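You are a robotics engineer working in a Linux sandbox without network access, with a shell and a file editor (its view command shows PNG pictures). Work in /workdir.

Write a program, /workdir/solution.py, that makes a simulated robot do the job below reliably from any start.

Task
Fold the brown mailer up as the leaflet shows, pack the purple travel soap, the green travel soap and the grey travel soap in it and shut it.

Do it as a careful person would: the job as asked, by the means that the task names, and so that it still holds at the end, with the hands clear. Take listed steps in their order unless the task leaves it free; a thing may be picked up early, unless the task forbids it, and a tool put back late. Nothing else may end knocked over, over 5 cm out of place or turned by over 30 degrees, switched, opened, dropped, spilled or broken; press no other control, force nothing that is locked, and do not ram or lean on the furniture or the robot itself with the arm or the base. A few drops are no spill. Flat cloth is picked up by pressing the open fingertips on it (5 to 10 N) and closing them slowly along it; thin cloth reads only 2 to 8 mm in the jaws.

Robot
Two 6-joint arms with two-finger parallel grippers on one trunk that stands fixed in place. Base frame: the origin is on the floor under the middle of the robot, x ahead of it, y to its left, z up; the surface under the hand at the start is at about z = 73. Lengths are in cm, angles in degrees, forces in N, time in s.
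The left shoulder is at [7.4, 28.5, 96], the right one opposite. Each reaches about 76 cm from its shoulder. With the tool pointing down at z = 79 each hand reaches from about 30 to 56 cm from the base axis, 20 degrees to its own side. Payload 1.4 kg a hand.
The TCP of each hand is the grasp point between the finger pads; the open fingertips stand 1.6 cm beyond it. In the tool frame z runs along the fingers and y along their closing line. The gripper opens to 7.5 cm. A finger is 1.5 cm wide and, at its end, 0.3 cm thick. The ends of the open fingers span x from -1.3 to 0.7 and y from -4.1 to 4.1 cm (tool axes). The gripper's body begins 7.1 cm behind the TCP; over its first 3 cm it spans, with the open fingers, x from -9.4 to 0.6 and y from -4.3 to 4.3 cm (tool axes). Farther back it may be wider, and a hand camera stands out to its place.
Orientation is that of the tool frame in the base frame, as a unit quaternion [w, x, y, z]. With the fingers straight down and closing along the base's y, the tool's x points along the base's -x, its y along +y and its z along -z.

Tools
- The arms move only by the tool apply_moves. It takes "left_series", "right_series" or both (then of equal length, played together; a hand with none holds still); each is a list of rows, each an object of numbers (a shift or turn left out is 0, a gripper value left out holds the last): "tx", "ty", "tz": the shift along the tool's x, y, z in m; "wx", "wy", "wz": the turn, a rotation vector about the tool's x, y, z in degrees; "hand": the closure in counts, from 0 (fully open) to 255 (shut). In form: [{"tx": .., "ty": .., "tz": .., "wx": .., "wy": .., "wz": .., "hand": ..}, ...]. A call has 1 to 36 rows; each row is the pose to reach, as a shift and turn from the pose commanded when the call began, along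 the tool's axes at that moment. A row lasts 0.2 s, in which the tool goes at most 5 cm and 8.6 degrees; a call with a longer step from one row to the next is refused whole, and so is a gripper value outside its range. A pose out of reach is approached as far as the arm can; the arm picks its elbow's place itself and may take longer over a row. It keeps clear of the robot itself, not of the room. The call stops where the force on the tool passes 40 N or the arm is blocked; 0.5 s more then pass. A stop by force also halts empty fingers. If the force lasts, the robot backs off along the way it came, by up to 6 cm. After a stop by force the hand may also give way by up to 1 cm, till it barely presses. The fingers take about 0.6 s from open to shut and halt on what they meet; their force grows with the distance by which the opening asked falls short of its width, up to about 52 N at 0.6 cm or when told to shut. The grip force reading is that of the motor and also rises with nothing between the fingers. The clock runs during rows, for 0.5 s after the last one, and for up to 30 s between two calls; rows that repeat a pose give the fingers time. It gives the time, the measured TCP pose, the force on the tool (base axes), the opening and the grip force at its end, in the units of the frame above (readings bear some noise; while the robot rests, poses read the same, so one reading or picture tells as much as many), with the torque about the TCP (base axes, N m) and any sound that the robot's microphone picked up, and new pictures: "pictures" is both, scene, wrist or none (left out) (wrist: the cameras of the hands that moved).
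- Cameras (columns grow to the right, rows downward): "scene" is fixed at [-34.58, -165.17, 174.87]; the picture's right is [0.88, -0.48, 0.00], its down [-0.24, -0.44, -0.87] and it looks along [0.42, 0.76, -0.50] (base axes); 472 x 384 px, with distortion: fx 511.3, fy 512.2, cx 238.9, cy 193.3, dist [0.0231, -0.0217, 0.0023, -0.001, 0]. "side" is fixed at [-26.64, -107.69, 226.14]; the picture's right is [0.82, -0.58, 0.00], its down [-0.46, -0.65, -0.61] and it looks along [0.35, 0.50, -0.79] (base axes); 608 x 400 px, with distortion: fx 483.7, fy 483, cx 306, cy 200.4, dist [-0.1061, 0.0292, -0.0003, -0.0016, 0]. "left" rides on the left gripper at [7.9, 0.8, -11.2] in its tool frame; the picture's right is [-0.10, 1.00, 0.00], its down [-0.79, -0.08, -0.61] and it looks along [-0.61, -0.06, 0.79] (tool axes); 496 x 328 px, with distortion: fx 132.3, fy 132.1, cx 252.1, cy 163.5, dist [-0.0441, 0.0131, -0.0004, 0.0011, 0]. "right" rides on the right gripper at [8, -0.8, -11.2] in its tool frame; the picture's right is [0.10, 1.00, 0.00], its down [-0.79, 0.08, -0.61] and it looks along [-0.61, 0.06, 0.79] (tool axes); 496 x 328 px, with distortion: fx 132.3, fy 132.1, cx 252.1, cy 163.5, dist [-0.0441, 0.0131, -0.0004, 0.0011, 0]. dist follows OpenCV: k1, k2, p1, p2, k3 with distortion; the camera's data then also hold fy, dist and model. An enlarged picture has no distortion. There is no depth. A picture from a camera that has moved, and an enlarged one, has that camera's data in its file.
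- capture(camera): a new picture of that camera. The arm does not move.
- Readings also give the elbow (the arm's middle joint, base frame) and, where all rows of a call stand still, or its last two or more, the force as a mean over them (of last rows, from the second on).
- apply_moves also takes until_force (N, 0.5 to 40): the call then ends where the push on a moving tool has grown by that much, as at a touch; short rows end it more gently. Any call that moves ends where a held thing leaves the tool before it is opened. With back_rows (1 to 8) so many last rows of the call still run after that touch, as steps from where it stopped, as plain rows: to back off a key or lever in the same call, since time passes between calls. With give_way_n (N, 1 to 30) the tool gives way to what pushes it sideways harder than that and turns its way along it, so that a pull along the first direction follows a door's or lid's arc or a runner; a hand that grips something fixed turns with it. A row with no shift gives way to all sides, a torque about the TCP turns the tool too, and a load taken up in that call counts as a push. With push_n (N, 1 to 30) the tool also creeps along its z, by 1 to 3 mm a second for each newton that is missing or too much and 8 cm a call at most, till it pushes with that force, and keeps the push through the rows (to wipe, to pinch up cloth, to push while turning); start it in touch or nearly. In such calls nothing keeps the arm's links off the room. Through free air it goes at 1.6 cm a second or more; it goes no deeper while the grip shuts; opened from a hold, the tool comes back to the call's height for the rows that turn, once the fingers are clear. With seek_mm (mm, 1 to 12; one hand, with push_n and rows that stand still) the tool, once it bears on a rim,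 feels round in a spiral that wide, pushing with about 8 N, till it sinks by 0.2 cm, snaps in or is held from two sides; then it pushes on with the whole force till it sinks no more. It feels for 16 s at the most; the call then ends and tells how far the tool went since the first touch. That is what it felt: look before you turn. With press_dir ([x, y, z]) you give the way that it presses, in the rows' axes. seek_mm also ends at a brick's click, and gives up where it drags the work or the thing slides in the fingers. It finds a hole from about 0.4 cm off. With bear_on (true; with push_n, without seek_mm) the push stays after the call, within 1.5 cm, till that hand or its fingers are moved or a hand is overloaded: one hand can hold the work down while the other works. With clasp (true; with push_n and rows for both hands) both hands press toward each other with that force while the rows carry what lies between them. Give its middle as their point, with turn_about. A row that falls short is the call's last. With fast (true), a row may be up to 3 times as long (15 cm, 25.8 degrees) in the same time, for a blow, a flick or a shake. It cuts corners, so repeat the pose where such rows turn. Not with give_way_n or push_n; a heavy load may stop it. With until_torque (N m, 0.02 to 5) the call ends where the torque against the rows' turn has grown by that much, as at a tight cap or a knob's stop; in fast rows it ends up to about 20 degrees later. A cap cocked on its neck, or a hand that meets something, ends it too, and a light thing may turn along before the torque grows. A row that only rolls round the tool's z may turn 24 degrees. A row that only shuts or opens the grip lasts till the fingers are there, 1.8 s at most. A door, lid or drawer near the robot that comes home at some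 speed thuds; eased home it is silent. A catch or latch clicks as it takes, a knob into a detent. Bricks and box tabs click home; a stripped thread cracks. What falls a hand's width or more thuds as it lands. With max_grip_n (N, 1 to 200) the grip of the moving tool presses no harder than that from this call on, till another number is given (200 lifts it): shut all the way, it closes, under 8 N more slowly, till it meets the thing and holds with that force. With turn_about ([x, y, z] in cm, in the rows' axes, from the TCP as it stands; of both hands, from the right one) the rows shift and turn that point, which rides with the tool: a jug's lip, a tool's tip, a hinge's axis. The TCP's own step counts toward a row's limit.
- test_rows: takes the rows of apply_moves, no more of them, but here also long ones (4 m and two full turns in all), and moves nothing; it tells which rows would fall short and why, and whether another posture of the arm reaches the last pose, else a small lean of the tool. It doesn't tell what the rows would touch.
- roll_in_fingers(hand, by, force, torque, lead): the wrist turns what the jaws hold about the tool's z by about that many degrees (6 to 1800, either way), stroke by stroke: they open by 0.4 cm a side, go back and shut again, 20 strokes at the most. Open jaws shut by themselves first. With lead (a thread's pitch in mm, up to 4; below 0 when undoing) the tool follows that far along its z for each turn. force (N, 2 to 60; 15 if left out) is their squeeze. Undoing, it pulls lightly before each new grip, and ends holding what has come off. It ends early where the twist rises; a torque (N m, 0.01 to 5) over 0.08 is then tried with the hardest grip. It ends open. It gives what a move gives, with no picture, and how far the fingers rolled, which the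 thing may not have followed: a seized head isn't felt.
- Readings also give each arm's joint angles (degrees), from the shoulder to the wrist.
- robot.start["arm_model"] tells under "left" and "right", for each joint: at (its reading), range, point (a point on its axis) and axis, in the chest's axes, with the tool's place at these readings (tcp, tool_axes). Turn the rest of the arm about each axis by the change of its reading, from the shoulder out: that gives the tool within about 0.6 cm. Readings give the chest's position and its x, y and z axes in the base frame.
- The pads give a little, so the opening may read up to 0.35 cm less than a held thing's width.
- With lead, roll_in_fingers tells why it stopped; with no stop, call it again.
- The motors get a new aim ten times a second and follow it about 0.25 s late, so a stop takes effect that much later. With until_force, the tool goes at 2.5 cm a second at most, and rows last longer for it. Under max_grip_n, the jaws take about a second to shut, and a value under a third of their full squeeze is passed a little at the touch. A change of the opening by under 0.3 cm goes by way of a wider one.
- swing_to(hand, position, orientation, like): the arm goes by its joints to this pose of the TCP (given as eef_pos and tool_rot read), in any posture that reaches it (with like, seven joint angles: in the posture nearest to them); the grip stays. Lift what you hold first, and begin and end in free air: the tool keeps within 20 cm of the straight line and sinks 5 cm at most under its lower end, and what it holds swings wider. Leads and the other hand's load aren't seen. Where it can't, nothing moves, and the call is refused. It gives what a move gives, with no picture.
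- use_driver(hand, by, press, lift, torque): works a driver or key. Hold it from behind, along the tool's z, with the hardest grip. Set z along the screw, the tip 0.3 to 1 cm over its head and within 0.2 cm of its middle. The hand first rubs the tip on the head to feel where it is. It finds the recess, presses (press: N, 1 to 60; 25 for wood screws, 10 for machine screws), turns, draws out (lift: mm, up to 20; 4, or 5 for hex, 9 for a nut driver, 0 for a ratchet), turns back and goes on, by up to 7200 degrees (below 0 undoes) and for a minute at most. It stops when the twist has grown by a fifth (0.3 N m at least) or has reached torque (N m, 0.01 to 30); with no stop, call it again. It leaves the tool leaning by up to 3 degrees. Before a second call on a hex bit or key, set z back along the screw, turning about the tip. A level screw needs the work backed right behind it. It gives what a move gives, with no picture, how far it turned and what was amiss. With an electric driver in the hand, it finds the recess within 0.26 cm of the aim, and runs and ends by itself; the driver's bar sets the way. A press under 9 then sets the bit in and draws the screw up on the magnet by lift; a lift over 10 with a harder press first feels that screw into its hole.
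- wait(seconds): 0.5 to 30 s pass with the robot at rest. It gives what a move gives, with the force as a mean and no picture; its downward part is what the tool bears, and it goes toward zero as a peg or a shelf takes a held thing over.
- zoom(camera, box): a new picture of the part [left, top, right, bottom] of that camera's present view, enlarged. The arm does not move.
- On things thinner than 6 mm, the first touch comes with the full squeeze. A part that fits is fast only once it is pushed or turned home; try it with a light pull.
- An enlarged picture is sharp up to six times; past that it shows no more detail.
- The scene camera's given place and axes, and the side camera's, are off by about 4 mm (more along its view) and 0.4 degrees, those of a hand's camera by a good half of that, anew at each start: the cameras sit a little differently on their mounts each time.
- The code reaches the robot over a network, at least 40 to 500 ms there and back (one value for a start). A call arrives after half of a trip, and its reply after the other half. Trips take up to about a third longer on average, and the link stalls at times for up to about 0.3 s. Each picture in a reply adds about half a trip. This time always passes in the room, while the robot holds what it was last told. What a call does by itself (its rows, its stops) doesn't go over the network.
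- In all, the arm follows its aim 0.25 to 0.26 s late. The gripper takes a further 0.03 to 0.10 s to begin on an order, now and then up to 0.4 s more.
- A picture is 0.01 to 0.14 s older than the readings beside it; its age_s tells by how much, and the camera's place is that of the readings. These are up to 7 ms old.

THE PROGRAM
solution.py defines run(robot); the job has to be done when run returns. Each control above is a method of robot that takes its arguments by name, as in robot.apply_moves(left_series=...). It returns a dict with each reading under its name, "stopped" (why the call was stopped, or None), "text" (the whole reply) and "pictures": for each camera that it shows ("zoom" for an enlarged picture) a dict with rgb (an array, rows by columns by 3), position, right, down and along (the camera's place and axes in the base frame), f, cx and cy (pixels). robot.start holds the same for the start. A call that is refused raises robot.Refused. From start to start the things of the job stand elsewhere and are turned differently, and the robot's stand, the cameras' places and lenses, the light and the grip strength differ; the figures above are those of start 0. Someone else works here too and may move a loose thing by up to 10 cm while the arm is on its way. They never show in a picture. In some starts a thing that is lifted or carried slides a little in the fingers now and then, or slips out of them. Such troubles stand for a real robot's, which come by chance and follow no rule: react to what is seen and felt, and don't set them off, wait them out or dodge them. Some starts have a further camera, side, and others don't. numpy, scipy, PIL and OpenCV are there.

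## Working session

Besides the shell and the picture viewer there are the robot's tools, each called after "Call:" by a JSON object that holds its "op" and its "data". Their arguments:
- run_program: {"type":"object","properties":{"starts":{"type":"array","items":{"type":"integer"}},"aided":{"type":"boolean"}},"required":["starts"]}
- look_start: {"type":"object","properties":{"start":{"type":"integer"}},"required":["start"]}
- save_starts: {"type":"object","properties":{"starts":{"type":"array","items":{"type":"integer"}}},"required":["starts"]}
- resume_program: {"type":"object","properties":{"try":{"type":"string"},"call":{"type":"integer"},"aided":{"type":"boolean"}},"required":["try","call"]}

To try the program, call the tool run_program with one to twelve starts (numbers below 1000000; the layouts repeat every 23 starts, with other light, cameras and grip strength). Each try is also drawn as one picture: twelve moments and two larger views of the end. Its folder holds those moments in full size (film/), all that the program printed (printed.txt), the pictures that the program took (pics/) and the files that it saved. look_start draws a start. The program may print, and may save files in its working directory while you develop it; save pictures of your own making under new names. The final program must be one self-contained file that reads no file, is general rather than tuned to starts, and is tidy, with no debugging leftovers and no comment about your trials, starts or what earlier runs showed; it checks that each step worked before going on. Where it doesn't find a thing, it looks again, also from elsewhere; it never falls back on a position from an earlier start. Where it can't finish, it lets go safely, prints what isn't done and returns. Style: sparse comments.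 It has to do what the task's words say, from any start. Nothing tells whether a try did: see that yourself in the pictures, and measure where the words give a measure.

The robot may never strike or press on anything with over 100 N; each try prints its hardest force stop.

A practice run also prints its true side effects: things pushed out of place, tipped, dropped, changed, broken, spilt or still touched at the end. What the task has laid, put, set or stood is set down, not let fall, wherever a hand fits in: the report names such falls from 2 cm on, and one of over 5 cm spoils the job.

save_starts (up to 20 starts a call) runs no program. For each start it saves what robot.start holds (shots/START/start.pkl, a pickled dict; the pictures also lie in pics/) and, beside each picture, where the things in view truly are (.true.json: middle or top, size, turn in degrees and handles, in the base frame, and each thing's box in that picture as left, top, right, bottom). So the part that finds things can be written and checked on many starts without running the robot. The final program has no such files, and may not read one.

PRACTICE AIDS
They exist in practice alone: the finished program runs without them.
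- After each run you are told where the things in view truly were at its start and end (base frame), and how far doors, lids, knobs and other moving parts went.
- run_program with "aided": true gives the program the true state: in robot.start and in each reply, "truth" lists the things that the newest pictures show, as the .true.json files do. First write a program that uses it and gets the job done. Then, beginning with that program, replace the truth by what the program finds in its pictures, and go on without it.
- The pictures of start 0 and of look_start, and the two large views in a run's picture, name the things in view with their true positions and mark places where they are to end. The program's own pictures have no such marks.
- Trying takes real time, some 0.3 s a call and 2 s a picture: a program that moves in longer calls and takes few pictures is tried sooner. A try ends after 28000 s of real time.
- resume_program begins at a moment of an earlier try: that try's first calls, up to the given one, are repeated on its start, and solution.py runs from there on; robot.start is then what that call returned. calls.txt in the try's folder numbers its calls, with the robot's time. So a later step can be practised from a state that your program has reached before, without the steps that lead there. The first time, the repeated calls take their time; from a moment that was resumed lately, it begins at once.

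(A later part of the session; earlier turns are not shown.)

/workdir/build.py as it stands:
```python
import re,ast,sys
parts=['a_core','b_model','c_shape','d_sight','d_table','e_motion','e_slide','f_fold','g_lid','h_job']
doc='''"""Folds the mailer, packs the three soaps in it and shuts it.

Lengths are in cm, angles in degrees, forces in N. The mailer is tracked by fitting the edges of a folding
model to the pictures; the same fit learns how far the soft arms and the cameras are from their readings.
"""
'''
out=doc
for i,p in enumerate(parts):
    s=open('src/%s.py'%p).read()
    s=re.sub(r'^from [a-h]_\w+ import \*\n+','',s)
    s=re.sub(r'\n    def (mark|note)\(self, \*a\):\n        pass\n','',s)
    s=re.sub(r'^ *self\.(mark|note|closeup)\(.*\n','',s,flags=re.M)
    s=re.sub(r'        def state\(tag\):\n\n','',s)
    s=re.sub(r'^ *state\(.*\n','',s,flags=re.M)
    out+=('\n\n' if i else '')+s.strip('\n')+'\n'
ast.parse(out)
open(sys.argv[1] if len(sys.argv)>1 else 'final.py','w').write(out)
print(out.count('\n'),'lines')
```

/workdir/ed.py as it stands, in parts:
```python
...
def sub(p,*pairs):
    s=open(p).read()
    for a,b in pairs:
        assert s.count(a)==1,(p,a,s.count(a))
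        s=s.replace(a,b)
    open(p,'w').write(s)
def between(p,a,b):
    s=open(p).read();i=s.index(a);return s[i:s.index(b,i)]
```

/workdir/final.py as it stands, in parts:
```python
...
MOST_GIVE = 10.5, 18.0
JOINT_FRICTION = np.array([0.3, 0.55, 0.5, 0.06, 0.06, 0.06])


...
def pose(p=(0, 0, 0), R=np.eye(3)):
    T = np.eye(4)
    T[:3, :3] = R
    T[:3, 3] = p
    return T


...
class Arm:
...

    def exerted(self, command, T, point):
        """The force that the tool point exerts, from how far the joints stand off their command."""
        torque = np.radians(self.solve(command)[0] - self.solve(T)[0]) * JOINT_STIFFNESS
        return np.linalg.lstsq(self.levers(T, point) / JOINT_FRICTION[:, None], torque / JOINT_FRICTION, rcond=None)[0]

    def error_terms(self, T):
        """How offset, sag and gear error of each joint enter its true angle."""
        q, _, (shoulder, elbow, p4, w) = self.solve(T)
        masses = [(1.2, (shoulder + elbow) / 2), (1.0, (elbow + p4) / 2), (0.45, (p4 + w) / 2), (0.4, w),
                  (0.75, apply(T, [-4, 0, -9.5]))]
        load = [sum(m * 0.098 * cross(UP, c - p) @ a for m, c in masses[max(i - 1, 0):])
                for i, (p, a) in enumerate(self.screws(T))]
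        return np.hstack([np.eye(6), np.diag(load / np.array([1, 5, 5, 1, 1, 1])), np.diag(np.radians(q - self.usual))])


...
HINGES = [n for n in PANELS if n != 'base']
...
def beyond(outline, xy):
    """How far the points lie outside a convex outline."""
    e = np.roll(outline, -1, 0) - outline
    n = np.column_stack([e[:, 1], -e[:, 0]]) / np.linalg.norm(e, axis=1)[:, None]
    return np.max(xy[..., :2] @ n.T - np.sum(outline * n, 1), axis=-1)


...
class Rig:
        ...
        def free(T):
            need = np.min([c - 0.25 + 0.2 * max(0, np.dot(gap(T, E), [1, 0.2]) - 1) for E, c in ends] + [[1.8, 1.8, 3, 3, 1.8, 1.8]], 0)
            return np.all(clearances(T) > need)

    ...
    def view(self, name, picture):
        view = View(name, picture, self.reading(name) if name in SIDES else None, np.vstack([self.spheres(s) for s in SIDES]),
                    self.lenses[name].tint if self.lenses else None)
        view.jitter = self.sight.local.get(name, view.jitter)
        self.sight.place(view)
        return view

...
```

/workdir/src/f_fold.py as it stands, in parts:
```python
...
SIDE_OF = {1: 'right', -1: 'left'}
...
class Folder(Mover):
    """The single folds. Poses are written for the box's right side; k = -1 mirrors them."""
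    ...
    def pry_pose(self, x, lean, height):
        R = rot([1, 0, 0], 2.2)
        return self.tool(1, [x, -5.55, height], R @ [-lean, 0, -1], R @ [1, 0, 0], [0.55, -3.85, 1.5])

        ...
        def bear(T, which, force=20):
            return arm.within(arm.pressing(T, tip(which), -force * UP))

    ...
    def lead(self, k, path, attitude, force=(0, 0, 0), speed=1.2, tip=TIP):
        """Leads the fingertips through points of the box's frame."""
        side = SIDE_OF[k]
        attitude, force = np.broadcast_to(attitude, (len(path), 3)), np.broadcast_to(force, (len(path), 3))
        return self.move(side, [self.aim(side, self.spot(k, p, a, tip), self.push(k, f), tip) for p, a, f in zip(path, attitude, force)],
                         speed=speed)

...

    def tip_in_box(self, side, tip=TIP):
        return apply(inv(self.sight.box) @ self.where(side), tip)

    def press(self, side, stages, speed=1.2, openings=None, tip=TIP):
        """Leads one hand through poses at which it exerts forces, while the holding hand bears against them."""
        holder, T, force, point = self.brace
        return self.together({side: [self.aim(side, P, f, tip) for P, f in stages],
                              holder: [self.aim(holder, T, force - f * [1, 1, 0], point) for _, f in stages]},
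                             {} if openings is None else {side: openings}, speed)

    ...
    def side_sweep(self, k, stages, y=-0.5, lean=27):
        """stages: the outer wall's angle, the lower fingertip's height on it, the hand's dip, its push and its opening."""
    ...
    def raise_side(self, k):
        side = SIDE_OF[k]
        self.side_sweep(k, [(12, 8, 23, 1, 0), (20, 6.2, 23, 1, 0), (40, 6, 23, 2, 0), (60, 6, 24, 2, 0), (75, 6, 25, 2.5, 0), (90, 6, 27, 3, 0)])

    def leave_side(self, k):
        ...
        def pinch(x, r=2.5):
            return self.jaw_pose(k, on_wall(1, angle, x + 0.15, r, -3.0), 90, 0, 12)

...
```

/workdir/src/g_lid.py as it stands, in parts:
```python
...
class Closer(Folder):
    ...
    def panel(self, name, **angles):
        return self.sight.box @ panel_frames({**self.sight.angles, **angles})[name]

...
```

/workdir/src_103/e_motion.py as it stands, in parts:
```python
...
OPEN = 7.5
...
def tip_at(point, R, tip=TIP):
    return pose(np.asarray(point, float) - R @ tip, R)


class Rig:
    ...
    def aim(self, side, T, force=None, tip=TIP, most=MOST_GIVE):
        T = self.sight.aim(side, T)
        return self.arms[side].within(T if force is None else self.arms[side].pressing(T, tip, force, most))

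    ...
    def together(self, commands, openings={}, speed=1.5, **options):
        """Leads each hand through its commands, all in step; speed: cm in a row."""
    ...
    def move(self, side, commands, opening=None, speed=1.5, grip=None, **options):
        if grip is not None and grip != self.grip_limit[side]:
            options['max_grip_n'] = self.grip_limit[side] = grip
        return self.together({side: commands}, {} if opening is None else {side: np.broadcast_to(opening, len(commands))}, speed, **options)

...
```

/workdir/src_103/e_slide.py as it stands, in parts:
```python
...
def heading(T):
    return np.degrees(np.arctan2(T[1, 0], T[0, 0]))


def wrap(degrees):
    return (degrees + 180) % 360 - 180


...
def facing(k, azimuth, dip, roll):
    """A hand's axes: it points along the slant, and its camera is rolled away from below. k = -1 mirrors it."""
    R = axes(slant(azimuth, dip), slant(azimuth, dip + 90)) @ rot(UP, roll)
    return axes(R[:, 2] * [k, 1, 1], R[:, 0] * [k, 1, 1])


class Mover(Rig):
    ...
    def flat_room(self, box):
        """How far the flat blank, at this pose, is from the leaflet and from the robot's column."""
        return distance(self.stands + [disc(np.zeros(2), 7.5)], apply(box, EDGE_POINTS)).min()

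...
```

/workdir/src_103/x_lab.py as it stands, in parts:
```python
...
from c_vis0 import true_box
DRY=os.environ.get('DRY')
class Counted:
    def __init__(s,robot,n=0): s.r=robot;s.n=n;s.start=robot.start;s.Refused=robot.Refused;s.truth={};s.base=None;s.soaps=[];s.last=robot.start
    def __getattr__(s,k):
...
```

```bash
cd /workdir; cat src/d_sight.py | sed -n 1,310p
```

```text
from c_shape import *

# Ranges of log(red / green), log(blue / green) and log(green), each less that of the table.
COLOURS = {
    'table': [(-0.1, 0.08), (-0.12, 0.09), (-0.9, 0.4)],
    'card': [(0.17, 0.6), (-0.4, 0.03), (-1.5, 0.6)],
    'purple': [(0.17, 0.9), (0.22, 0.9), (-1.2, 0.7)],
    'green': [(-0.12, 0.1), (-0.03, 0.2), (0.14, 1)],
    'grey': [(-0.03, 0.18), (0.12, 0.35), (-0.6, 0.9)],
}


def build_edges(step=0.6):
    points, outward, owner = [], [], []
    for i, (_, _, _, outline) in enumerate(PANELS.values()):
        for a, b in zip(outline, np.roll(outline, -1, 0)):
            count = max(1, int(np.linalg.norm(b - a) / step))
            for s in (np.arange(count) + 0.5) / count:
                points.append([*(a + s * (b - a)), CARD / 2])
                outward.append(unit([(b - a)[1], (a - b)[0], 0]))
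                owner.append(i)
    return np.array(points), np.array(outward), np.array(owner)


def build_lineage():
    carried = np.zeros((len(PANELS), len(HINGES)))
    for i, name in enumerate(PANELS):
        while name != 'base':
            carried[i, HINGES.index(name)] = 1
            name = PANELS[name][0]
    return carried


def build_patches(step=2.4):
    xy = np.mgrid[-24:24.1:step, -11.4:30:step].reshape(2, -1).T
    owner, which = np.nonzero([inside(p[3], xy, -0.2) for p in PANELS.values()])
    return np.pad(xy[which], ((0, 0), (0, 1))), owner


def spread(frames, points, owner):
    """Where points of the flat blank lie, with its panels at these frames."""
    return np.einsum('nij,nj->ni', frames[owner, :3, :3], points) + frames[owner, :3, 3]


EDGE_POINTS, EDGE_OUTWARD, EDGE_OWNER = build_edges()
PATCHES = build_patches()
LINEAGE = build_lineage()
CUT = distance([p[3] for p in PANELS.values()], EDGE_POINTS + 0.05 * EDGE_OUTWARD) > 0


def likeness(kind, colours):
    """From 0 to 1: how like that kind of thing the colours are."""
    low, high = np.array(COLOURS[kind], float).T[..., None]
    return np.clip(0.5 + np.min(np.minimum(colours - low, high - colours) / [[0.05], [0.05], [0.12]], 0), 0, 1)


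def small_pose(x):
    return pose(x[3:6], cv2.Rodrigues(np.radians(x[:3]))[0])


def twist(point, axis):
    return np.radians(np.r_[axis, cross(point, axis)])


def frame_twists(T):
    """The twists of a degree about, and a centimetre along, each axis of the frame."""
    return np.column_stack([twist(T[:3, 3], a) for a in T[:3, :3].T] + [np.r_[0, 0, 0, a] for a in T[:3, :3].T])


def first_hit(eye, points, frames):
    """For the ray through each point: how far on it meets card (1 = at the point), and on which panel."""
    depth, which = np.full(len(points), np.inf), np.full(len(points), -1)
    for i, (frame, (_, _, _, outline)) in enumerate(zip(frames, PANELS.values())):
        back = inv(frame)
        o = apply(back, eye)
        d = apply(back, points) - o
        t = (CARD / 2 - o[2]) / np.where(abs(d[:, 2]) < 1e-9, 1e-9, d[:, 2])
        hit = (t > 0) & (t < depth) & inside(outline, o[:2] + t[:, None] * d[:, :2], 0.12)
        depth[hit], which[hit] = t[hit], i
    return depth, which


class View:
    """One picture, with the camera's pose as far as it is known."""

    def __init__(self, name, picture, reading, spheres, tint=None):
        self.name, self.picture, self.reading, self.spheres = name, picture, reading, spheres
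        self.jitter = np.zeros(6)
        u, _, v = np.linalg.svd(np.column_stack([picture[k] for k in ('right', 'down', 'along')]))
        self.pose = self.given = pose(picture['position'], u @ v)
        r, g, b = np.log(gaussian_filter(picture['rgb'].astype(np.float32), (0.7, 0.7, 0)) + 3).transpose(2, 0, 1)
        self.size = np.array(g.shape[::-1])
        self.colours = np.array([r - g, b - g, g])
        self.tint = self.table_tint() if tint is None else tint
        self.colours -= self.tint[:, None, None]
        self.brown = (self.colours[0] - 0.5 * self.colours[1]) / 0.38

    def table_tint(self):
        """The table's colour in this camera. All colours are then reckoned from it."""
        points = np.mgrid[20:80, -60:60, TABLE:TABLE + 1].reshape(3, -1).T
        colours = self.colours_at(points[self.clear(points)])
        green = (colours[0] < 0.08) & (colours[1] < -0.09)
        return np.median(colours[:, green], axis=1) if green.sum() > 50 else np.array([-0.09, -0.22, 4.85])

    def colours_at(self, points):
        uv = self.project(points)
        return np.array([self.sample(c, uv) for c in self.colours])

    def project(self, points):
        c = self.picture
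        d = apply(inv(self.pose), points)
        z = np.maximum(d[..., 2], 0.3 * np.linalg.norm(d, axis=-1))
        x, y = d[..., 0] / z, d[..., 1] / z
        k1, k2, p1, p2, k3 = c.get('dist', np.zeros(5))
        r = x * x + y * y
        g = 1 + k1 * r + k2 * r * r + k3 * r ** 3
        return np.stack([c['cx'] + c['f'] * (x * g + 2 * p1 * x * y + p2 * (r + 2 * x * x)),
                         c['cy'] + c.get('fy', c['f']) * (y * g + p1 * (r + 2 * y * y) + 2 * p2 * x * y)], -1)

    def shows(self, points, border=3):
        uv = self.project(points)
        d = apply(inv(self.pose), points)
        return np.all((uv > border) & (uv < self.size - 1 - border), -1) & (d[..., 2] > 0.3 * np.linalg.norm(d, axis=-1))

    def sample(self, image, uv):
        return map_coordinates(image, [uv[..., 1], uv[..., 0]], order=1, mode='nearest')

    def clear(self, points):
        """Which of the points are in the picture and not behind the robot."""
        eye = self.pose[:3, 3]
        c = self.spheres[:, :3] - eye
        keep = np.linalg.norm(c, axis=1) > self.spheres[:, 3] + 3.5
        c, r = c[keep].astype(np.float32), self.spheres[keep, 3] + 0.25
        shown = self.shows(points)
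        ray = points[shown] - eye
        span = np.linalg.norm(ray, axis=1)[:, None]
        along = (ray / span).astype(np.float32) @ c.T
        behind = np.any((along > np.sqrt(np.sum(c * c, 1) - r * r).astype(np.float32)) & (along < span), 1)
        t = (np.array(SHELF)[:, None] - eye) / np.where(ray == 0, 1e-9, ray)
        shown[shown] = ~behind & (t.min(0).max(1).clip(0) > t.max(0).min(1).clip(None, 1))
        return shown

    def edges(self, frames, which=slice(None)):
        """The mailer's edges that this view should show."""
        eye, owner = self.pose[:3, 3], EDGE_OWNER[which]
        F = frames[owner]
        X = spread(frames, EDGE_POINTS[which], owner)
        out = np.einsum('nij,nj->ni', F[:, :3, :3], EDGE_OUTWARD[which])
        face = F[:, :3, 2]
        span = np.linalg.norm(X - eye, axis=1)
        across = np.cross(np.cross(face, out), X - eye)
        across /= np.linalg.norm(across, axis=1)[:, None]
        across *= np.where(np.sum(across * out, 1) < 0, -1, 1)[:, None]
        depth, _ = first_hit(eye, X - 0.05 * out, frames)
        keep = self.clear(X) & ((1 - depth) * span < 0.45)
        X, face, across, owner, out = X[keep], face[keep], across[keep], owner[keep], out[keep]
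        X = X + face * (CARD / 2 * np.clip(np.sum(face * across, 1) * 4, -1, 1))[:, None]
        free = np.all([first_hit(eye, X + d * across, frames)[1] < 0 for d in (0.3, 0.7)], 0)
        uv = self.project(X)
        tangent = self.project(X + 0.05 * np.cross(face, out)) - uv
        normal = tangent[:, ::-1] * [1, -1] / np.linalg.norm(tangent, axis=1)[:, None].clip(1e-9)
        scale = np.sum((self.project(X + 0.05 * across) - uv) * normal, 1) / 0.05
        return dict(X=X, across=across, owner=owner, free=free, uv=uv, step=normal * scale[:, None], pixel=1 / abs(scale))

    def contrast(self, e):
        """How well the picture bears these edges out, by its changes of light and colour across them."""
        pitch = np.maximum(0.07, 0.8 * e['pixel'])[:, None]
        across = (np.arange(-7, 5) * pitch)[..., None] * e['step'][:, None]
        side = e['step'][:, ::-1] * [1, -1]
        uv = e['uv'][:, None, None] + across[:, :, None] + np.array([-0.3, 0, 0.3])[:, None] * side[:, None, None]
        light, brown = (self.sample(image, uv).mean(2) for image in (self.colours[2], self.brown))
        change = (abs(light[:, 3:] - light[:, :-3]) + 0.3 * abs(brown[:, 3:] - brown[:, :-3])).max(1)
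        card = brown[:, :4].max(1) > 0.65
        return 0.6 * np.sum((np.clip(change / 0.1, 0, 2) * card - 1) * np.minimum(1, 0.12 / e['pixel']))

    def match(self, e, reach):
        """How far across each edge the picture shows it (cm), and how clearly."""
        reach = np.maximum(reach, 2.5 * e['pixel'])
        pitch = np.maximum(reach / 24, 0.6 * e['pixel'])
        s = np.arange(-30, 31) * pitch[:, None]
        uv = e['uv'][:, None] + s[..., None] * e['step'][:, None]
        brown, lit = self.sample(self.brown, uv), self.sample(self.colours[2], uv[:, 12:]) > -0.75
        score = (brown[:, 4:-8] - brown[:, 8:-4]) * (brown[:, :-12] > 0.65) * (brown[:, 12:] < brown[:, :-12] - 0.5)
        score *= e['free'][:, None] * lit
        s = s[:, 6:-6]
        best = np.argmax(np.minimum(score, 0.6) * (1.2 - (s / reach[:, None]) ** 2).clip(0), 1)[:, None]
        near = score * (abs(np.arange(s.shape[1]) - best) <= 4)
        peak = near.max(1)
        weight = (near - 0.5 * peak[:, None]).clip(0) + 1e-12
        return np.sum(weight * s, 1) / weight.sum(1), (peak > 0.16) * 1.0


class Sight:
    """Keeps the mailer's pose, its fold angles and the errors of arms and cameras, and fits them to pictures."""

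    def __init__(self, arms):
        self.arms = arms
        arm = [2.5, 2.5, 2, 2.5, 2.5, 3] + [0.6] * 6 + [0.5] * 6 + [0.25] * 6
        self.slots = {'left': slice(0, 24), 'right': slice(24, 48), 'scene': slice(48, 54), 'side': slice(54, 60)}
        self.errors = np.zeros(60)
        self.cover = np.diag(np.square(arm * 2 + [0.4, 0.4, 0.4, 0.4, 0.4, 0.8] * 2))
        self.local = {side: np.zeros(6) for side in SIDES}
        self.box = np.eye(4)
        self.angles = dict(FLAT)

    def true(self, side, reading):
        arm = self.arms[side]
        return arm.bent(reading, arm.error_terms(reading) @ self.errors[self.slots[side]][:18] + self.local[side])

    def aim(self, side, T):
        reading = T
        for _ in range(3):
            reading = reading @ inv(self.true(side, reading)) @ T
        return reading

    def frames(self, box=None, angles=None):
        return (self.box if box is None else box) @ np.array(list(panel_frames(angles or self.angles).values()))

    def place(self, view, errors=None, jitter=None):
        """Sets the view's pose; gives its twists for the lasting errors and for the passing ones."""
        x = (self.errors if errors is None else errors)[self.slots[view.name]]
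        jitter = view.jitter if jitter is None else jitter
        if view.reading is None:
            view.pose = view.given @ small_pose(x + 0.1 * jitter)
            return frame_twists(view.pose), 0.1 * frame_twists(view.pose)
        arm = self.arms[view.name]
        terms = arm.error_terms(view.reading)
        view.pose = arm.bent(view.reading, terms @ x[:18] + jitter) @ inv(view.reading) @ view.given @ small_pose(x[18:])
        joints = np.column_stack([twist(*s) for s in arm.screws(view.reading)])
        return np.hstack([joints @ terms, frame_twists(view.pose)]), joints

    def fit(self, views, slide, doubts, box=None, angles=None):
        """Fits the edges in the views. slide: doubt of the box's place (cm); doubts: of the folds (degrees)."""
        box0, angles0 = (self.box if box is None else box), (angles or self.angles)
        size = 79 + 6 * len(views)
        prior = np.diag(1 / np.r_[np.ones(60), slide * 4, slide, slide, [doubts.get(h, 1.0) for h in HINGES],
                                  [0.3] * 6 * len(views)] ** 2)
        prior[:60, :60] = np.linalg.inv(self.cover)
        u, cover, doubt = np.zeros(size), np.linalg.inv(prior), np.linalg.inv(prior)
        for shrink in (1, 0.7, 0.5, 0.3, 0.2, 0.1, 0.05, 0, 0):
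            box = box0 @ small_pose(np.r_[0, 0, u[60:63], 0])
            angles = {h: angles0[h] + d for h, d in zip(HINGES, u[63:79])}
            frames = self.frames(box, angles)
            hinges = np.column_stack([twist(apply(F, p), F[:3, :3] @ cross(o, UP))
                                      for F, (_, p, o, _) in zip(frames[1:], list(PANELS.values())[1:])])
            parts = []
            for i, view in enumerate(views):
                lasting, passing = self.place(view, self.errors + u[:60], u[79 + 6 * i:85 + 6 * i])
                e = view.edges(frames)
                w = np.hstack([np.cross(e['X'], e['across']), e['across']])
                J = np.zeros((len(w), size))
                J[:, self.slots[view.name]] = -w @ lasting
                J[:, 79 + 6 * i:85 + 6 * i] = -w @ passing
                J[:, 60:63] = w @ frame_twists(box)[:, 2:5]
                J[:, 63:79] = w @ hinges * LINEAGE[e['owner']]
                reach = 0.3 + 2.2 * np.sqrt(np.sum(J @ (shrink ** 2 * doubt + cover * (shrink < 1)) * J, 1)).clip(0, 2)
                offset, clear = view.match(e, reach)
                parts.append((J, offset, clear, reach, 0.1 + e['pixel'], e['owner'], e['free']))
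                view.found = e, offset, clear
            J, offset, clear, reach, noise, owner, free = map(np.concatenate, zip(*parts))
            step = np.zeros(size)
            for soft in (0.6, 0.35, 0.25):
                weight = clear / noise ** 2 / (1 + ((offset - J @ step) / (soft * reach)) ** 2) ** 2
                cover = np.linalg.inv(prior + J.T * weight @ J)
                step = cover @ (J.T @ (weight * offset) - prior @ u)
            u += step
        good = (clear > 0) & (abs(offset - J @ step) < 0.06 + noise * 0.6)
        return SimpleNamespace(
            box=box0 @ small_pose(np.r_[0, 0, u[60:63], 0]), angles={h: angles0[h] + d for h, d in zip(HINGES, u[63:79])},
            doubts=dict(zip(HINGES, np.sqrt(np.diag(cover))[63:79])), errors=self.errors + u[:60], cover=cover[:60, :60],
            jitters=list(zip(views, u[79:].reshape(-1, 6))),
            good=int(good.sum()), share=good[free].mean() if free.any() else 0.0, strain=float(u @ prior @ u),
            support={n: (int(good[owner == i].sum()), int(np.sum(free & (owner == i)))) for i, n in enumerate(PANELS)})

    def scan(self, views, fit, hinge):
        """The angle of this fold, from all that it can have, whose edges the views show best."""
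        moved = LINEAGE[EDGE_OWNER, HINGES.index(hinge)] * CUT > 0
        tries = np.r_[fit.angles[hinge], -45:(125 if hinge.startswith(('ear', 'wing', 'tuck', 'inner')) else 95):3]
        score = [sum(view.contrast(view.edges(frames, moved)) for view in views)
                 for frames in (self.frames(fit.box, {**fit.angles, hinge: angle}) for angle in tries)]
        score = score - np.minimum(abs(tries - tries[0]) / 3, 5)
        return tries[score.argmax()]

    def search(self, views):
        """The mailer's rough pose anywhere on the table, from where the views show card."""
        shape = spread(self.frames(np.eye(4)), *PATCHES)
        low, step = np.array([-15, -70, TABLE]), np.array([1.25, 1.25, 3])
        cells = np.array([90, 113, round(shape[:, 2].max() / 3) + 1])
        points = low + step * np.indices(cells).reshape(3, -1).T
        votes = np.zeros(len(points))
        for view in views:
            self.place(view)
            seen = view.clear(points)
            votes[seen] += 2 * likeness('card', view.colours_at(points[seen])) - 1
        votes = gaussian_filter(votes.reshape(cells), (1, 1, 0))
        places = np.mgrid[20:62:1.25, -36:36:1.25, TABLE:TABLE + 1].reshape(3, -1).T
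        found = []
        for yaw in range(0, 360, 6):
            index = np.round((places[:, None] + shape @ rot(UP, yaw).T - low) / step).astype(int).clip(0, cells - 1)
            score = votes[tuple(index.T)].mean(0)
            found.append((score.max(), yaw, *places[score.argmax()]))
        _, yaw, *place = max(found)
        return pose(place, rot(UP, yaw))

    def accept(self, fit):
        self.box, self.angles, self.errors = fit.box, fit.angles, fit.errors
        self.cover = fit.cover + 1e-4 * np.eye(60)
        for view, jitter in fit.jitters:
            view.jitter = self.local[view.name] = jitter
            self.place(view)
```

```bash
cd /workdir; python3 - <<'E'
from ed import *
ex=between('src/a_core.py','    def exerted','    def error_terms');sub('src/a_core.py',(ex,''))
tb=between('src/f_fold.py','    def tip_in_box','    def press(');sub('src/f_fold.py',(tb,''))
import textwrap
sub('src/x_lab.py',("DRY=os.environ.get('DRY')\n","DRY=os.environ.get('DRY')\nJOINT_FRICTION = np.array([0.3, 0.55, 0.5, 0.06, 0.06, 0.06])\n"+textwrap.dedent(ex)+textwrap.dedent(tb)+"Arm.exerted=exerted;Folder.tip_in_box=tip_in_box\n"))
sub('src/a_core.py',("JOINT_FRICTION = np.array([0.3, 0.55, 0.5, 0.06, 0.06, 0.06])\n",""))
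d='src/d_sight.py'
sub(d,("                view.found = e, offset, clear\n",""),
 (between(d,"            doubts=dict(zip(HINGES","    def scan"),"""            errors=self.errors + u[:60], cover=cover[:60, :60], jitters=list(zip(views, u[79:].reshape(-1, 6))),
            good=int(good.sum()), share=good[free].mean() if free.any() else 0.0)

"""),
 ("0.1 + e['pixel'], e['owner'], e['free']))","0.1 + e['pixel'], e['free']))"),("noise, owner, free = map","noise, free = map"),
 ("def fit(self, views, slide, doubts, box=None, angles=None):","def fit(self, views, slide, doubts, box=None):"),
 ("(self.box if box is None else box), (angles or self.angles)\n","(self.box if box is None else box), self.angles\n"))
f='src/f_fold.py'
sub(f,("""        side = SIDE_OF[k]
        self.side_sweep(k, [(12, 8, 23, 1, 0), (20, 6.2, 23, 1, 0), (40, 6, 23, 2, 0), (60, 6, 24, 2, 0), (75, 6, 25, 2.5, 0), (90, 6, 27, 3, 0)])""",
"""        self.side_sweep(k, [(12, 8, 23, 1, 0), (20, 6.2, 23, 1, 0), (40, 6, 23, 2, 0), (60, 6, 24, 2, 0), (75, 6, 25, 2.5, 0),
                            (90, 6, 27, 3, 0)])"""))
E
python3 build.py; python3 lint.py final.py; awk 'length>138{print NR": "$0}' final.py; sed -n 1,30p final.py; grep -n "def pry(" -A36 final.py | sed -n 3,14p; cat src/d_table.py | grep -n '"""\|#'
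```

```text
1992 lines
default never given build_edges step 313
default never given build_patches step 334
default never given shows border 420
default never given bend limit 1306
default never given fold_ear peak 1371
longest 156
674:     count, labels, stats, _ = cv2.connectedComponentsWithStats(cv2.morphologyEx(rest, cv2.MORPH_OPEN, cv2.getStructuringElement(cv2.MORPH_ELLIPSE, (7, 7))))
795:         return self.together({side: commands}, {} if opening is None else {side: np.broadcast_to(opening, len(commands))}, speed, **options)
1067:         options = [facing(1, azimuth, dip, k * roll) for dip, roll in ((65, 0), (55, 0), (47, 0), (78, 0), (78, 60), (78, -60), (88, 85), (88, -85))]
1079:             self.together({s: [self.aim(s, tip_at(p, R), -f * force * UP) for p, f in stages(s)] for s, (_, R) in fingers.items()}, speed=speed)
1139:             return (abs(box[0, 3] - 43) + 2 * abs(box[1, 3] - np.interp(box[0, 3], [37, 43], [2, 6])) + 5 * max(0, 3 - self.flat_room(box))
1148:             return (abs(wrap(heading(goal) - heading(end))) / 4 + 0.7 * gap(end, goal)[0] + 20 * max(0, min(2.5, self.flat_room(box)) - room)
1237:         self.move('right', [pose(-UP) @ self.command['right'], bear(self.sight.aim('right', self.pry_pose(x, lean, 0.1)), 0.3)], speed=0.7)
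1622:             self.press(side, [(pinch(a, b), -force * self.panel('lid', lid=b)[:3, 2]) for a, b, force in np.linspace(first, last, 7)], 1.5)
1661:         for share, tuck, opening in ((0.4, 0.7 * rest + 24, OPEN), (0.8, 0.4 * rest + 48, OPEN), (1, 88, OPEN), (1, 104, 6.8), (0.9, 120, 4.5)):
"""Folds the mailer, packs the three soaps in it and shuts it.

Lengths are in cm, angles in degrees, forces in N. The mailer is tracked by fitting the edges of a folding
model to the pictures; the same fit learns how far the soft arms and the cameras are from their readings.
"""
import re
from copy import copy
from functools import lru_cache
from types import SimpleNamespace
import numpy as np
import cv2
from scipy.spatial.transform import Rotation as Rot
from scipy.ndimage import gaussian_filter, map_coordinates
from scipy.spatial.distance import cdist

SIDES = ('left', 'right')
UP = np.array([0.0, 0.0, 1.0])
TABLE = 73.0
JOINT_STIFFNESS = np.array([80.0, 80, 80, 10, 10, 10])
MOST_GIVE = 10.5, 18.0


def unit(v):
    v = np.asarray(v, float)
    return v / np.linalg.norm(v)


def cross(a, b):
    return np.array([a[1] * b[2] - a[2] * b[1], a[2] * b[0] - a[0] * b[2], a[0] * b[1] - a[1] * b[0]], float)

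1223-        arm, axis, out = self.arms['right'], -self.sight.box[:3, 0], -self.sight.box[:3, 1]
1224-
1225-        def tip(which=1.0):
1226-            return np.array([0.55, -which * (self.width('right') / 2 + 0.1), 1.5])
1227-
1228-        def bear(T, which, force=20):
1229-            return arm.within(arm.pressing(T, tip(which), -force * UP))
1230-
1231-        self.travel('right', self.pry_pose(x, lean, 2.5 + self.sight.angles['front'] / 9), OPEN)
1232-        box = self.sight.box
1233-        self.look(0.7, {'front': 3}, SIDES)
1234-        if gap(box, self.sight.box)[0] > 2.5:
8:    """For each kind, how much the points look like it (-1 to 1; 0 if unseen). Sharper views count more."""
32:    """The pose of the soap's middle within the region, and how well it shows (up to 1)."""
60:    """The table's outline, and those of the large things that stand on it."""
```

```bash
cd /workdir && ls && python3 build.py final.py && python3 lint.py final.py | tail -20 && awk 'length>138 {print FILENAME": "FNR": "length}' src/[a-h]_*.py
```

```text
006_start11.cal
006_start9.cal
b.txt
brief.sh
build.py
cal.py
cal2.py
cal3.py
data.py
design.py
digest.sh
dry.py
dry2.py
dry2b.py
ed.py
final.py
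fitk.py
fz.py
g1.py
g10.py
g2.py
g3.py
g4.py
g5.py
g6.py
g7.py
g8.py
g9.py
lay.py
lint.py
logs.sh
montage.py
opt.py
pics
runs
shots
show.sh
solution.py
src
src_078
src_092
src_102
src_103
start0
t_cmd.py
t_ear.py
t_ik.py
t_near.py
t_over.py
t_ph1.py
t_pry.py
t_ridge.py
t_route.py
t_scan.py
t_sight.py
t_sq.py
t_tk.py
tab.py
tab2.py
tools.py
v.png
v2.png
v3.png
1992 lines
default never given build_edges step 313
default never given build_patches step 334
default never given shows border 420
default never given bend limit 1306
default never given fold_ear peak 1371
longest 156
src/c_vis0.py: 56: 159
src/c_vis0.py: 59: 160
src/d_table.py: 67: 156
src/e_motion.py: 120: 140
src/e_slide.py: 120: 149
src/e_slide.py: 132: 144
src/e_slide.py: 192: 139
src/e_slide.py: 201: 141
src/f_fold.py: 47: 139
src/f_fold.py: 127: 150
src/g_lid.py: 137: 139
src/g_lid.py: 178: 144
```

```bash
cd /workdir && p(){ echo "--- $1 $2"; sed -n "$(( $2 - 1 )),$(( $2 + 1 ))p" $1; }; p src/d_table.py 67; p src/e_motion.py 120; p src/e_slide.py 120; p src/e_slide.py 132; p src/e_slide.py 192; p src/e_slide.py 201; p src/f_fold.py 47; p src/f_fold.py 127; p src/g_lid.py 137; p src/g_lid.py 178; cat ed.py
```

```text
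--- src/d_table.py 67
    rest = (inside(outline, points, -2) & (bare == 0) & ~taken).astype(np.uint8)
    count, labels, stats, _ = cv2.connectedComponentsWithStats(cv2.morphologyEx(rest, cv2.MORPH_OPEN, cv2.getStructuringElement(cv2.MORPH_ELLIPSE, (7, 7))))
    return outline, [hull(points[labels == i]) for i in range(1, count) if stats[i, 4] > 200]
--- src/e_motion.py 120
            options['max_grip_n'] = self.grip_limit[side] = grip
        return self.together({side: commands}, {} if opening is None else {side: np.broadcast_to(opening, len(commands))}, speed, **options)

--- src/e_slide.py 120
        azimuth = np.degrees(np.arctan2(out[1], out[0]))
        options = [facing(1, azimuth, dip, k * roll) for dip, roll in ((65, 0), (55, 0), (47, 0), (78, 0), (78, 60), (78, -60), (88, 85), (88, -85))]

--- src/e_slide.py 132
        def play(stages, speed=1.2):
            self.together({s: [self.aim(s, tip_at(p, R), -f * force * UP) for p, f in stages(s)] for s, (_, R) in fingers.items()}, speed=speed)

--- src/e_slide.py 192
            rim = apply(box, [[x, y, 0] for x in (-10.5, 10.5) for y in (-5.4, 5.4)])
            return (abs(box[0, 3] - 43) + 2 * abs(box[1, 3] - np.interp(box[0, 3], [37, 43], [2, 6])) + 5 * max(0, 3 - self.flat_room(box))
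                    + 4 * max(0, 1 + beyond(self.table, rim).max()))
--- src/e_slide.py 201
            room = min(self.flat_room(blend(box, end, u)) for u in np.linspace(0.15, 1, 7))
            return (abs(wrap(heading(goal) - heading(end))) / 4 + 0.7 * gap(end, goal)[0] + 20 * max(0, min(2.5, self.flat_room(box)) - room)
                    + 20 * max(0, 11 + beyond(self.table, end[:3, 3])) + 2 * max(0, gap(box, end)[0] - 20))
--- src/f_fold.py 47
        self.settle('right', self.pry_pose(x, lean, 1.3))
        self.move('right', [pose(-UP) @ self.command['right'], bear(self.sight.aim('right', self.pry_pose(x, lean, 0.1)), 0.3)], speed=0.7)
        for left in (2, 1, 0):
--- src/f_fold.py 127
            lag, more = self.lag_behind(side, T, tip, normal)
            self.note(round(angle), self.tip_in_box(side, tip).round(1), round(lag, 2), round(load + extra, 1), self.tip_in_box(other(side)).round(1))
            if angle == angles[-1] and lag < 0.2:
--- src/g_lid.py 137
        def turn_tuck(first, last):
            self.press(side, [(pinch(a, b), -force * self.panel('lid', lid=b)[:3, 2]) for a, b, force in np.linspace(first, last, 7)], 1.5)

--- src/g_lid.py 178
        self.move(side, [self.aim(side, stage(rise, rest, OPEN)[0])], speed=1.0)
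        for share, tuck, opening in ((0.4, 0.7 * rest + 24, OPEN), (0.8, 0.4 * rest + 48, OPEN), (1, 88, OPEN), (1, 104, 6.8), (0.9, 120, 4.5)):
            T, tip, normal = stage(rise + share * (low - rise), tuck, opening)
import os;os.chdir('/workdir')
def sub(p,*pairs):
    s=open(p).read()
    for a,b in pairs:
        assert s.count(a)==1,(p,a,s.count(a))
        s=s.replace(a,b)
    open(p,'w').write(s)
def between(p,a,b):
    s=open(p).read();i=s.index(a);return s[i:s.index(b,i)]
```

```bash
cd /workdir && cp -r src src_108 && python3 - <<'E'
from ed import *
sub('src/d_table.py',("""    count, labels, stats, _ = cv2.connectedComponentsWithStats(cv2.morphologyEx(rest, cv2.MORPH_OPEN, cv2.getStructuringElement(cv2.MORPH_ELLIPSE, (7, 7))))
""","""    rest = cv2.morphologyEx(rest, cv2.MORPH_OPEN, cv2.getStructuringElement(cv2.MORPH_ELLIPSE, (7, 7)))
    count, labels, stats, _ = cv2.connectedComponentsWithStats(rest)
"""))
sub('src/e_motion.py',("""        return self.together({side: commands}, {} if opening is None else {side: np.broadcast_to(opening, len(commands))}, speed, **options)
""","""        openings = {} if opening is None else {side: np.broadcast_to(opening, len(commands))}
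        return self.together({side: commands}, openings, speed, **options)
"""))
sub('src/e_slide.py',("""        options = [facing(1, azimuth, dip, k * roll) for dip, roll in ((65, 0), (55, 0), (47, 0), (78, 0), (78, 60), (78, -60), (88, 85), (88, -85))]
""","""        tilts = (65, 0), (55, 0), (47, 0), (78, 0), (78, 60), (78, -60), (88, 85), (88, -85)
        options = [facing(1, azimuth, dip, k * roll) for dip, roll in tilts]
"""),("""            self.together({s: [self.aim(s, tip_at(p, R), -f * force * UP) for p, f in stages(s)] for s, (_, R) in fingers.items()}, speed=speed)
""","""            aims = {s: [self.aim(s, tip_at(p, R), -f * force * UP) for p, f in stages(s)] for s, (_, R) in fingers.items()}
            self.together(aims, speed=speed)
"""),("""            return (abs(box[0, 3] - 43) + 2 * abs(box[1, 3] - np.interp(box[0, 3], [37, 43], [2, 6])) + 5 * max(0, 3 - self.flat_room(box))
                    + 4 * max(0, 1 + beyond(self.table, rim).max()))
""","""            return (abs(box[0, 3] - 43) + 2 * abs(box[1, 3] - np.interp(box[0, 3], [37, 43], [2, 6]))
                    + 5 * max(0, 3 - self.flat_room(box)) + 4 * max(0, 1 + beyond(self.table, rim).max()))
"""),("""            return (abs(wrap(heading(goal) - heading(end))) / 4 + 0.7 * gap(end, goal)[0] + 20 * max(0, min(2.5, self.flat_room(box)) - room)
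                    + 20 * max(0, 11 + beyond(self.table, end[:3, 3])) + 2 * max(0, gap(box, end)[0] - 20))
""","""            return (abs(wrap(heading(goal) - heading(end))) / 4 + 0.7 * gap(end, goal)[0]
                    + 20 * max(0, min(2.5, self.flat_room(box)) - room)
                    + 20 * max(0, 11 + beyond(self.table, end[:3, 3])) + 2 * max(0, gap(box, end)[0] - 20))
"""))
sub('src/f_fold.py',("""        self.move('right', [pose(-UP) @ self.command['right'], bear(self.sight.aim('right', self.pry_pose(x, lean, 0.1)), 0.3)], speed=0.7)
""","""        low = bear(self.sight.aim('right', self.pry_pose(x, lean, 0.1)), 0.3)
        self.move('right', [pose(-UP) @ self.command['right'], low], speed=0.7)
"""))
sub('src/g_lid.py',("""            self.press(side, [(pinch(a, b), -force * self.panel('lid', lid=b)[:3, 2]) for a, b, force in np.linspace(first, last, 7)], 1.5)
""","""            stages = np.linspace(first, last, 7)
            self.press(side, [(pinch(a, b), -force * self.panel('lid', lid=b)[:3, 2]) for a, b, force in stages], 1.5)
"""),("""        for share, tuck, opening in ((0.4, 0.7 * rest + 24, OPEN), (0.8, 0.4 * rest + 48, OPEN), (1, 88, OPEN), (1, 104, 6.8), (0.9, 120, 4.5)):
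""","""        squeeze = (0.4, 0.7 * rest + 24, OPEN), (0.8, 0.4 * rest + 48, OPEN), (1, 88, OPEN), (1, 104, 6.8), (0.9, 120, 4.5)
        for share, tuck, opening in squeeze:
"""))
E
sed -n 38,52p src/f_fold.py; sed -n 170,190p src/g_lid.py; grep -n "low\b" src/f_fold.py | head; grep -n "squeeze\|stages" src/g_lid.py; sed -n 112,140p src/e_slide.py
```

```text
        def state(tag):
            self.note(tag, self.tip_in_box('right', tip()).round(2), self.tip_in_box('right', tip(-1)).round(2), self.width('right'))

        self.travel('right', self.pry_pose(x, lean, 2.5 + self.sight.angles['front'] / 9), OPEN)
        box = self.sight.box
        self.look(0.7, {'front': 3}, SIDES)
        if gap(box, self.sight.box)[0] > 2.5:
            raise Trouble('the blank has been moved')
        self.settle('right', self.pry_pose(x, lean, 1.3))
        low = bear(self.sight.aim('right', self.pry_pose(x, lean, 0.1)), 0.3)
        self.move('right', [pose(-UP) @ self.command['right'], low], speed=0.7)
        for left in (2, 1, 0):
            for _ in range(2):
                self.move('right', [bear(self.reading('right'), 0.3)])
            self.jaws('right', 5.0, grip=11)
                if self.elbow_room(side, T) > 1.5:
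                    break
            return T, tip, self.sight.box[:3, :3] @ F[:3, 2]

        rise, rest = 180 - self.sight.angles['back'] - self.sight.angles['lid'], self.sight.angles['tuck']
        low = np.clip(rise - 78 + rest, 70, 80)
        above = stage(rise, rest, OPEN, 2)[0]
        self.travel(side, above, OPEN)
        self.move(side, [self.aim(side, stage(rise, rest, OPEN)[0])], speed=1.0)
        squeeze = (0.4, 0.7 * rest + 24, OPEN), (0.8, 0.4 * rest + 48, OPEN), (1, 88, OPEN), (1, 104, 6.8), (0.9, 120, 4.5)
        for share, tuck, opening in squeeze:
            T, tip, normal = stage(rise + share * (low - rise), tuck, opening)
            way.append(T)
            for _ in range(3):
                self.move(side, [self.aim(side, T, normal * (min(4.5, (tuck - rest) / 12) + extra), tip)], opening, 1.0, 200)
                lag, more = self.lag_behind(side, T, tip, normal)
                extra = np.clip(extra + np.clip(more, -1.5, 1.5), -2, 3)
                self.note('lag', round(lag, 2), 'extra', round(extra, 1))
                self.mark('squeeze %d' % tuck, side, tip)
                if lag < 0.7:
                    break
47:        low = bear(self.sight.aim('right', self.pry_pose(x, lean, 0.1)), 0.3)
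48:        self.move('right', [pose(-UP) @ self.command['right'], low], speed=0.7)
113:        def run(stages):
114:            self.press(side, [s[:2] for s in stages], openings=[s[2] for s in stages])
137:            stages = np.linspace(first, last, 7)
138:            self.press(side, [(pinch(a, b), -force * self.panel('lid', lid=b)[:3, 2]) for a, b, force in stages], 1.5)
162:    def squeeze_tuck(self, k):
179:        squeeze = (0.4, 0.7 * rest + 24, OPEN), (0.8, 0.4 * rest + 48, OPEN), (1, 88, OPEN), (1, 104, 6.8), (0.9, 120, 4.5)
180:        for share, tuck, opening in squeeze:
188:                self.mark('squeeze %d' % tuck, side, tip)
197:        """Leads the squeezed fold down till the tuck is behind the front wall, lets it go there and presses the lid home."""
200:        def run(*stages, press=0):
203:            for rise, dip, opening in stages:
208:            self.move(side, commands, [s[2] for s in stages], 1.0)
212:            self.mark(str(stages[-1]), side)
            raise Trouble('the %s soap is nowhere to be seen' % kind)
        return soap

    def easiest(self, side, points):
        """The axes in which this hand best brings its fingertips to all of these points, and the room that it has then."""
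        clearances = self.room_check(side, 0)
        k, out = OUTWARD[side], np.mean(points, 0) - self.arms[side].base
        azimuth = np.degrees(np.arctan2(out[1], out[0]))
        tilts = (65, 0), (55, 0), (47, 0), (78, 0), (78, 60), (78, -60), (88, 85), (88, -85)
        options = [facing(1, azimuth, dip, k * roll) for dip, roll in tilts]

        def room(R):
            c = np.array([clearances(tip_at(p + h * UP, R)) for p in points for h in (0, 3)])
            return min(c[:, [0, 2]].min(), c[1::2, 4:].min() + 2, 4)
        return max(((R, room(R)) for R in options), key=lambda option: option[1])

    def stroke(self, thing, goal, fingers, force=6.0):
        """Presses fingertips on a thing and draws it along the table. fingers: each hand's spot on the thing, and its axes."""
        spots, level = {s: spot for s, (spot, _) in fingers.items()}, {s: apply(thing, spot)[2] for s, (spot, _) in fingers.items()}

        def play(stages, speed=1.2):
            aims = {s: [self.aim(s, tip_at(p, R), -f * force * UP) for p, f in stages(s)] for s, (_, R) in fingers.items()}
            self.together(aims, speed=speed)

        def tips():
            return {s: np.r_[apply(self.where(s), TIP)[:2], level[s]] for s in fingers}

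        play(lambda s: [(apply(thing, spots[s]), f) for f in (0, 1)], 0.4)
        spots = {s: apply(inv(thing), p) for s, p in tips().items()}
```

```bash
cd /workdir && python3 build.py solution.py && python3 lint.py solution.py | tail -3 && python3 -c "import ast;ast.parse(open('solution.py').read())" && grep -n "open(\|truth\|pickle\|import " solution.py | head -20
```

```text
2000 lines
default never given bend limit 1312
default never given fold_ear peak 1377
longest 137
6:import re
7:from copy import copy
8:from functools import lru_cache
9:from types import SimpleNamespace
10:import numpy as np
11:import cv2
12:from scipy.spatial.transform import Rotation as Rot
13:from scipy.ndimage import gaussian_filter, map_coordinates
14:from scipy.spatial.distance import cdist
```

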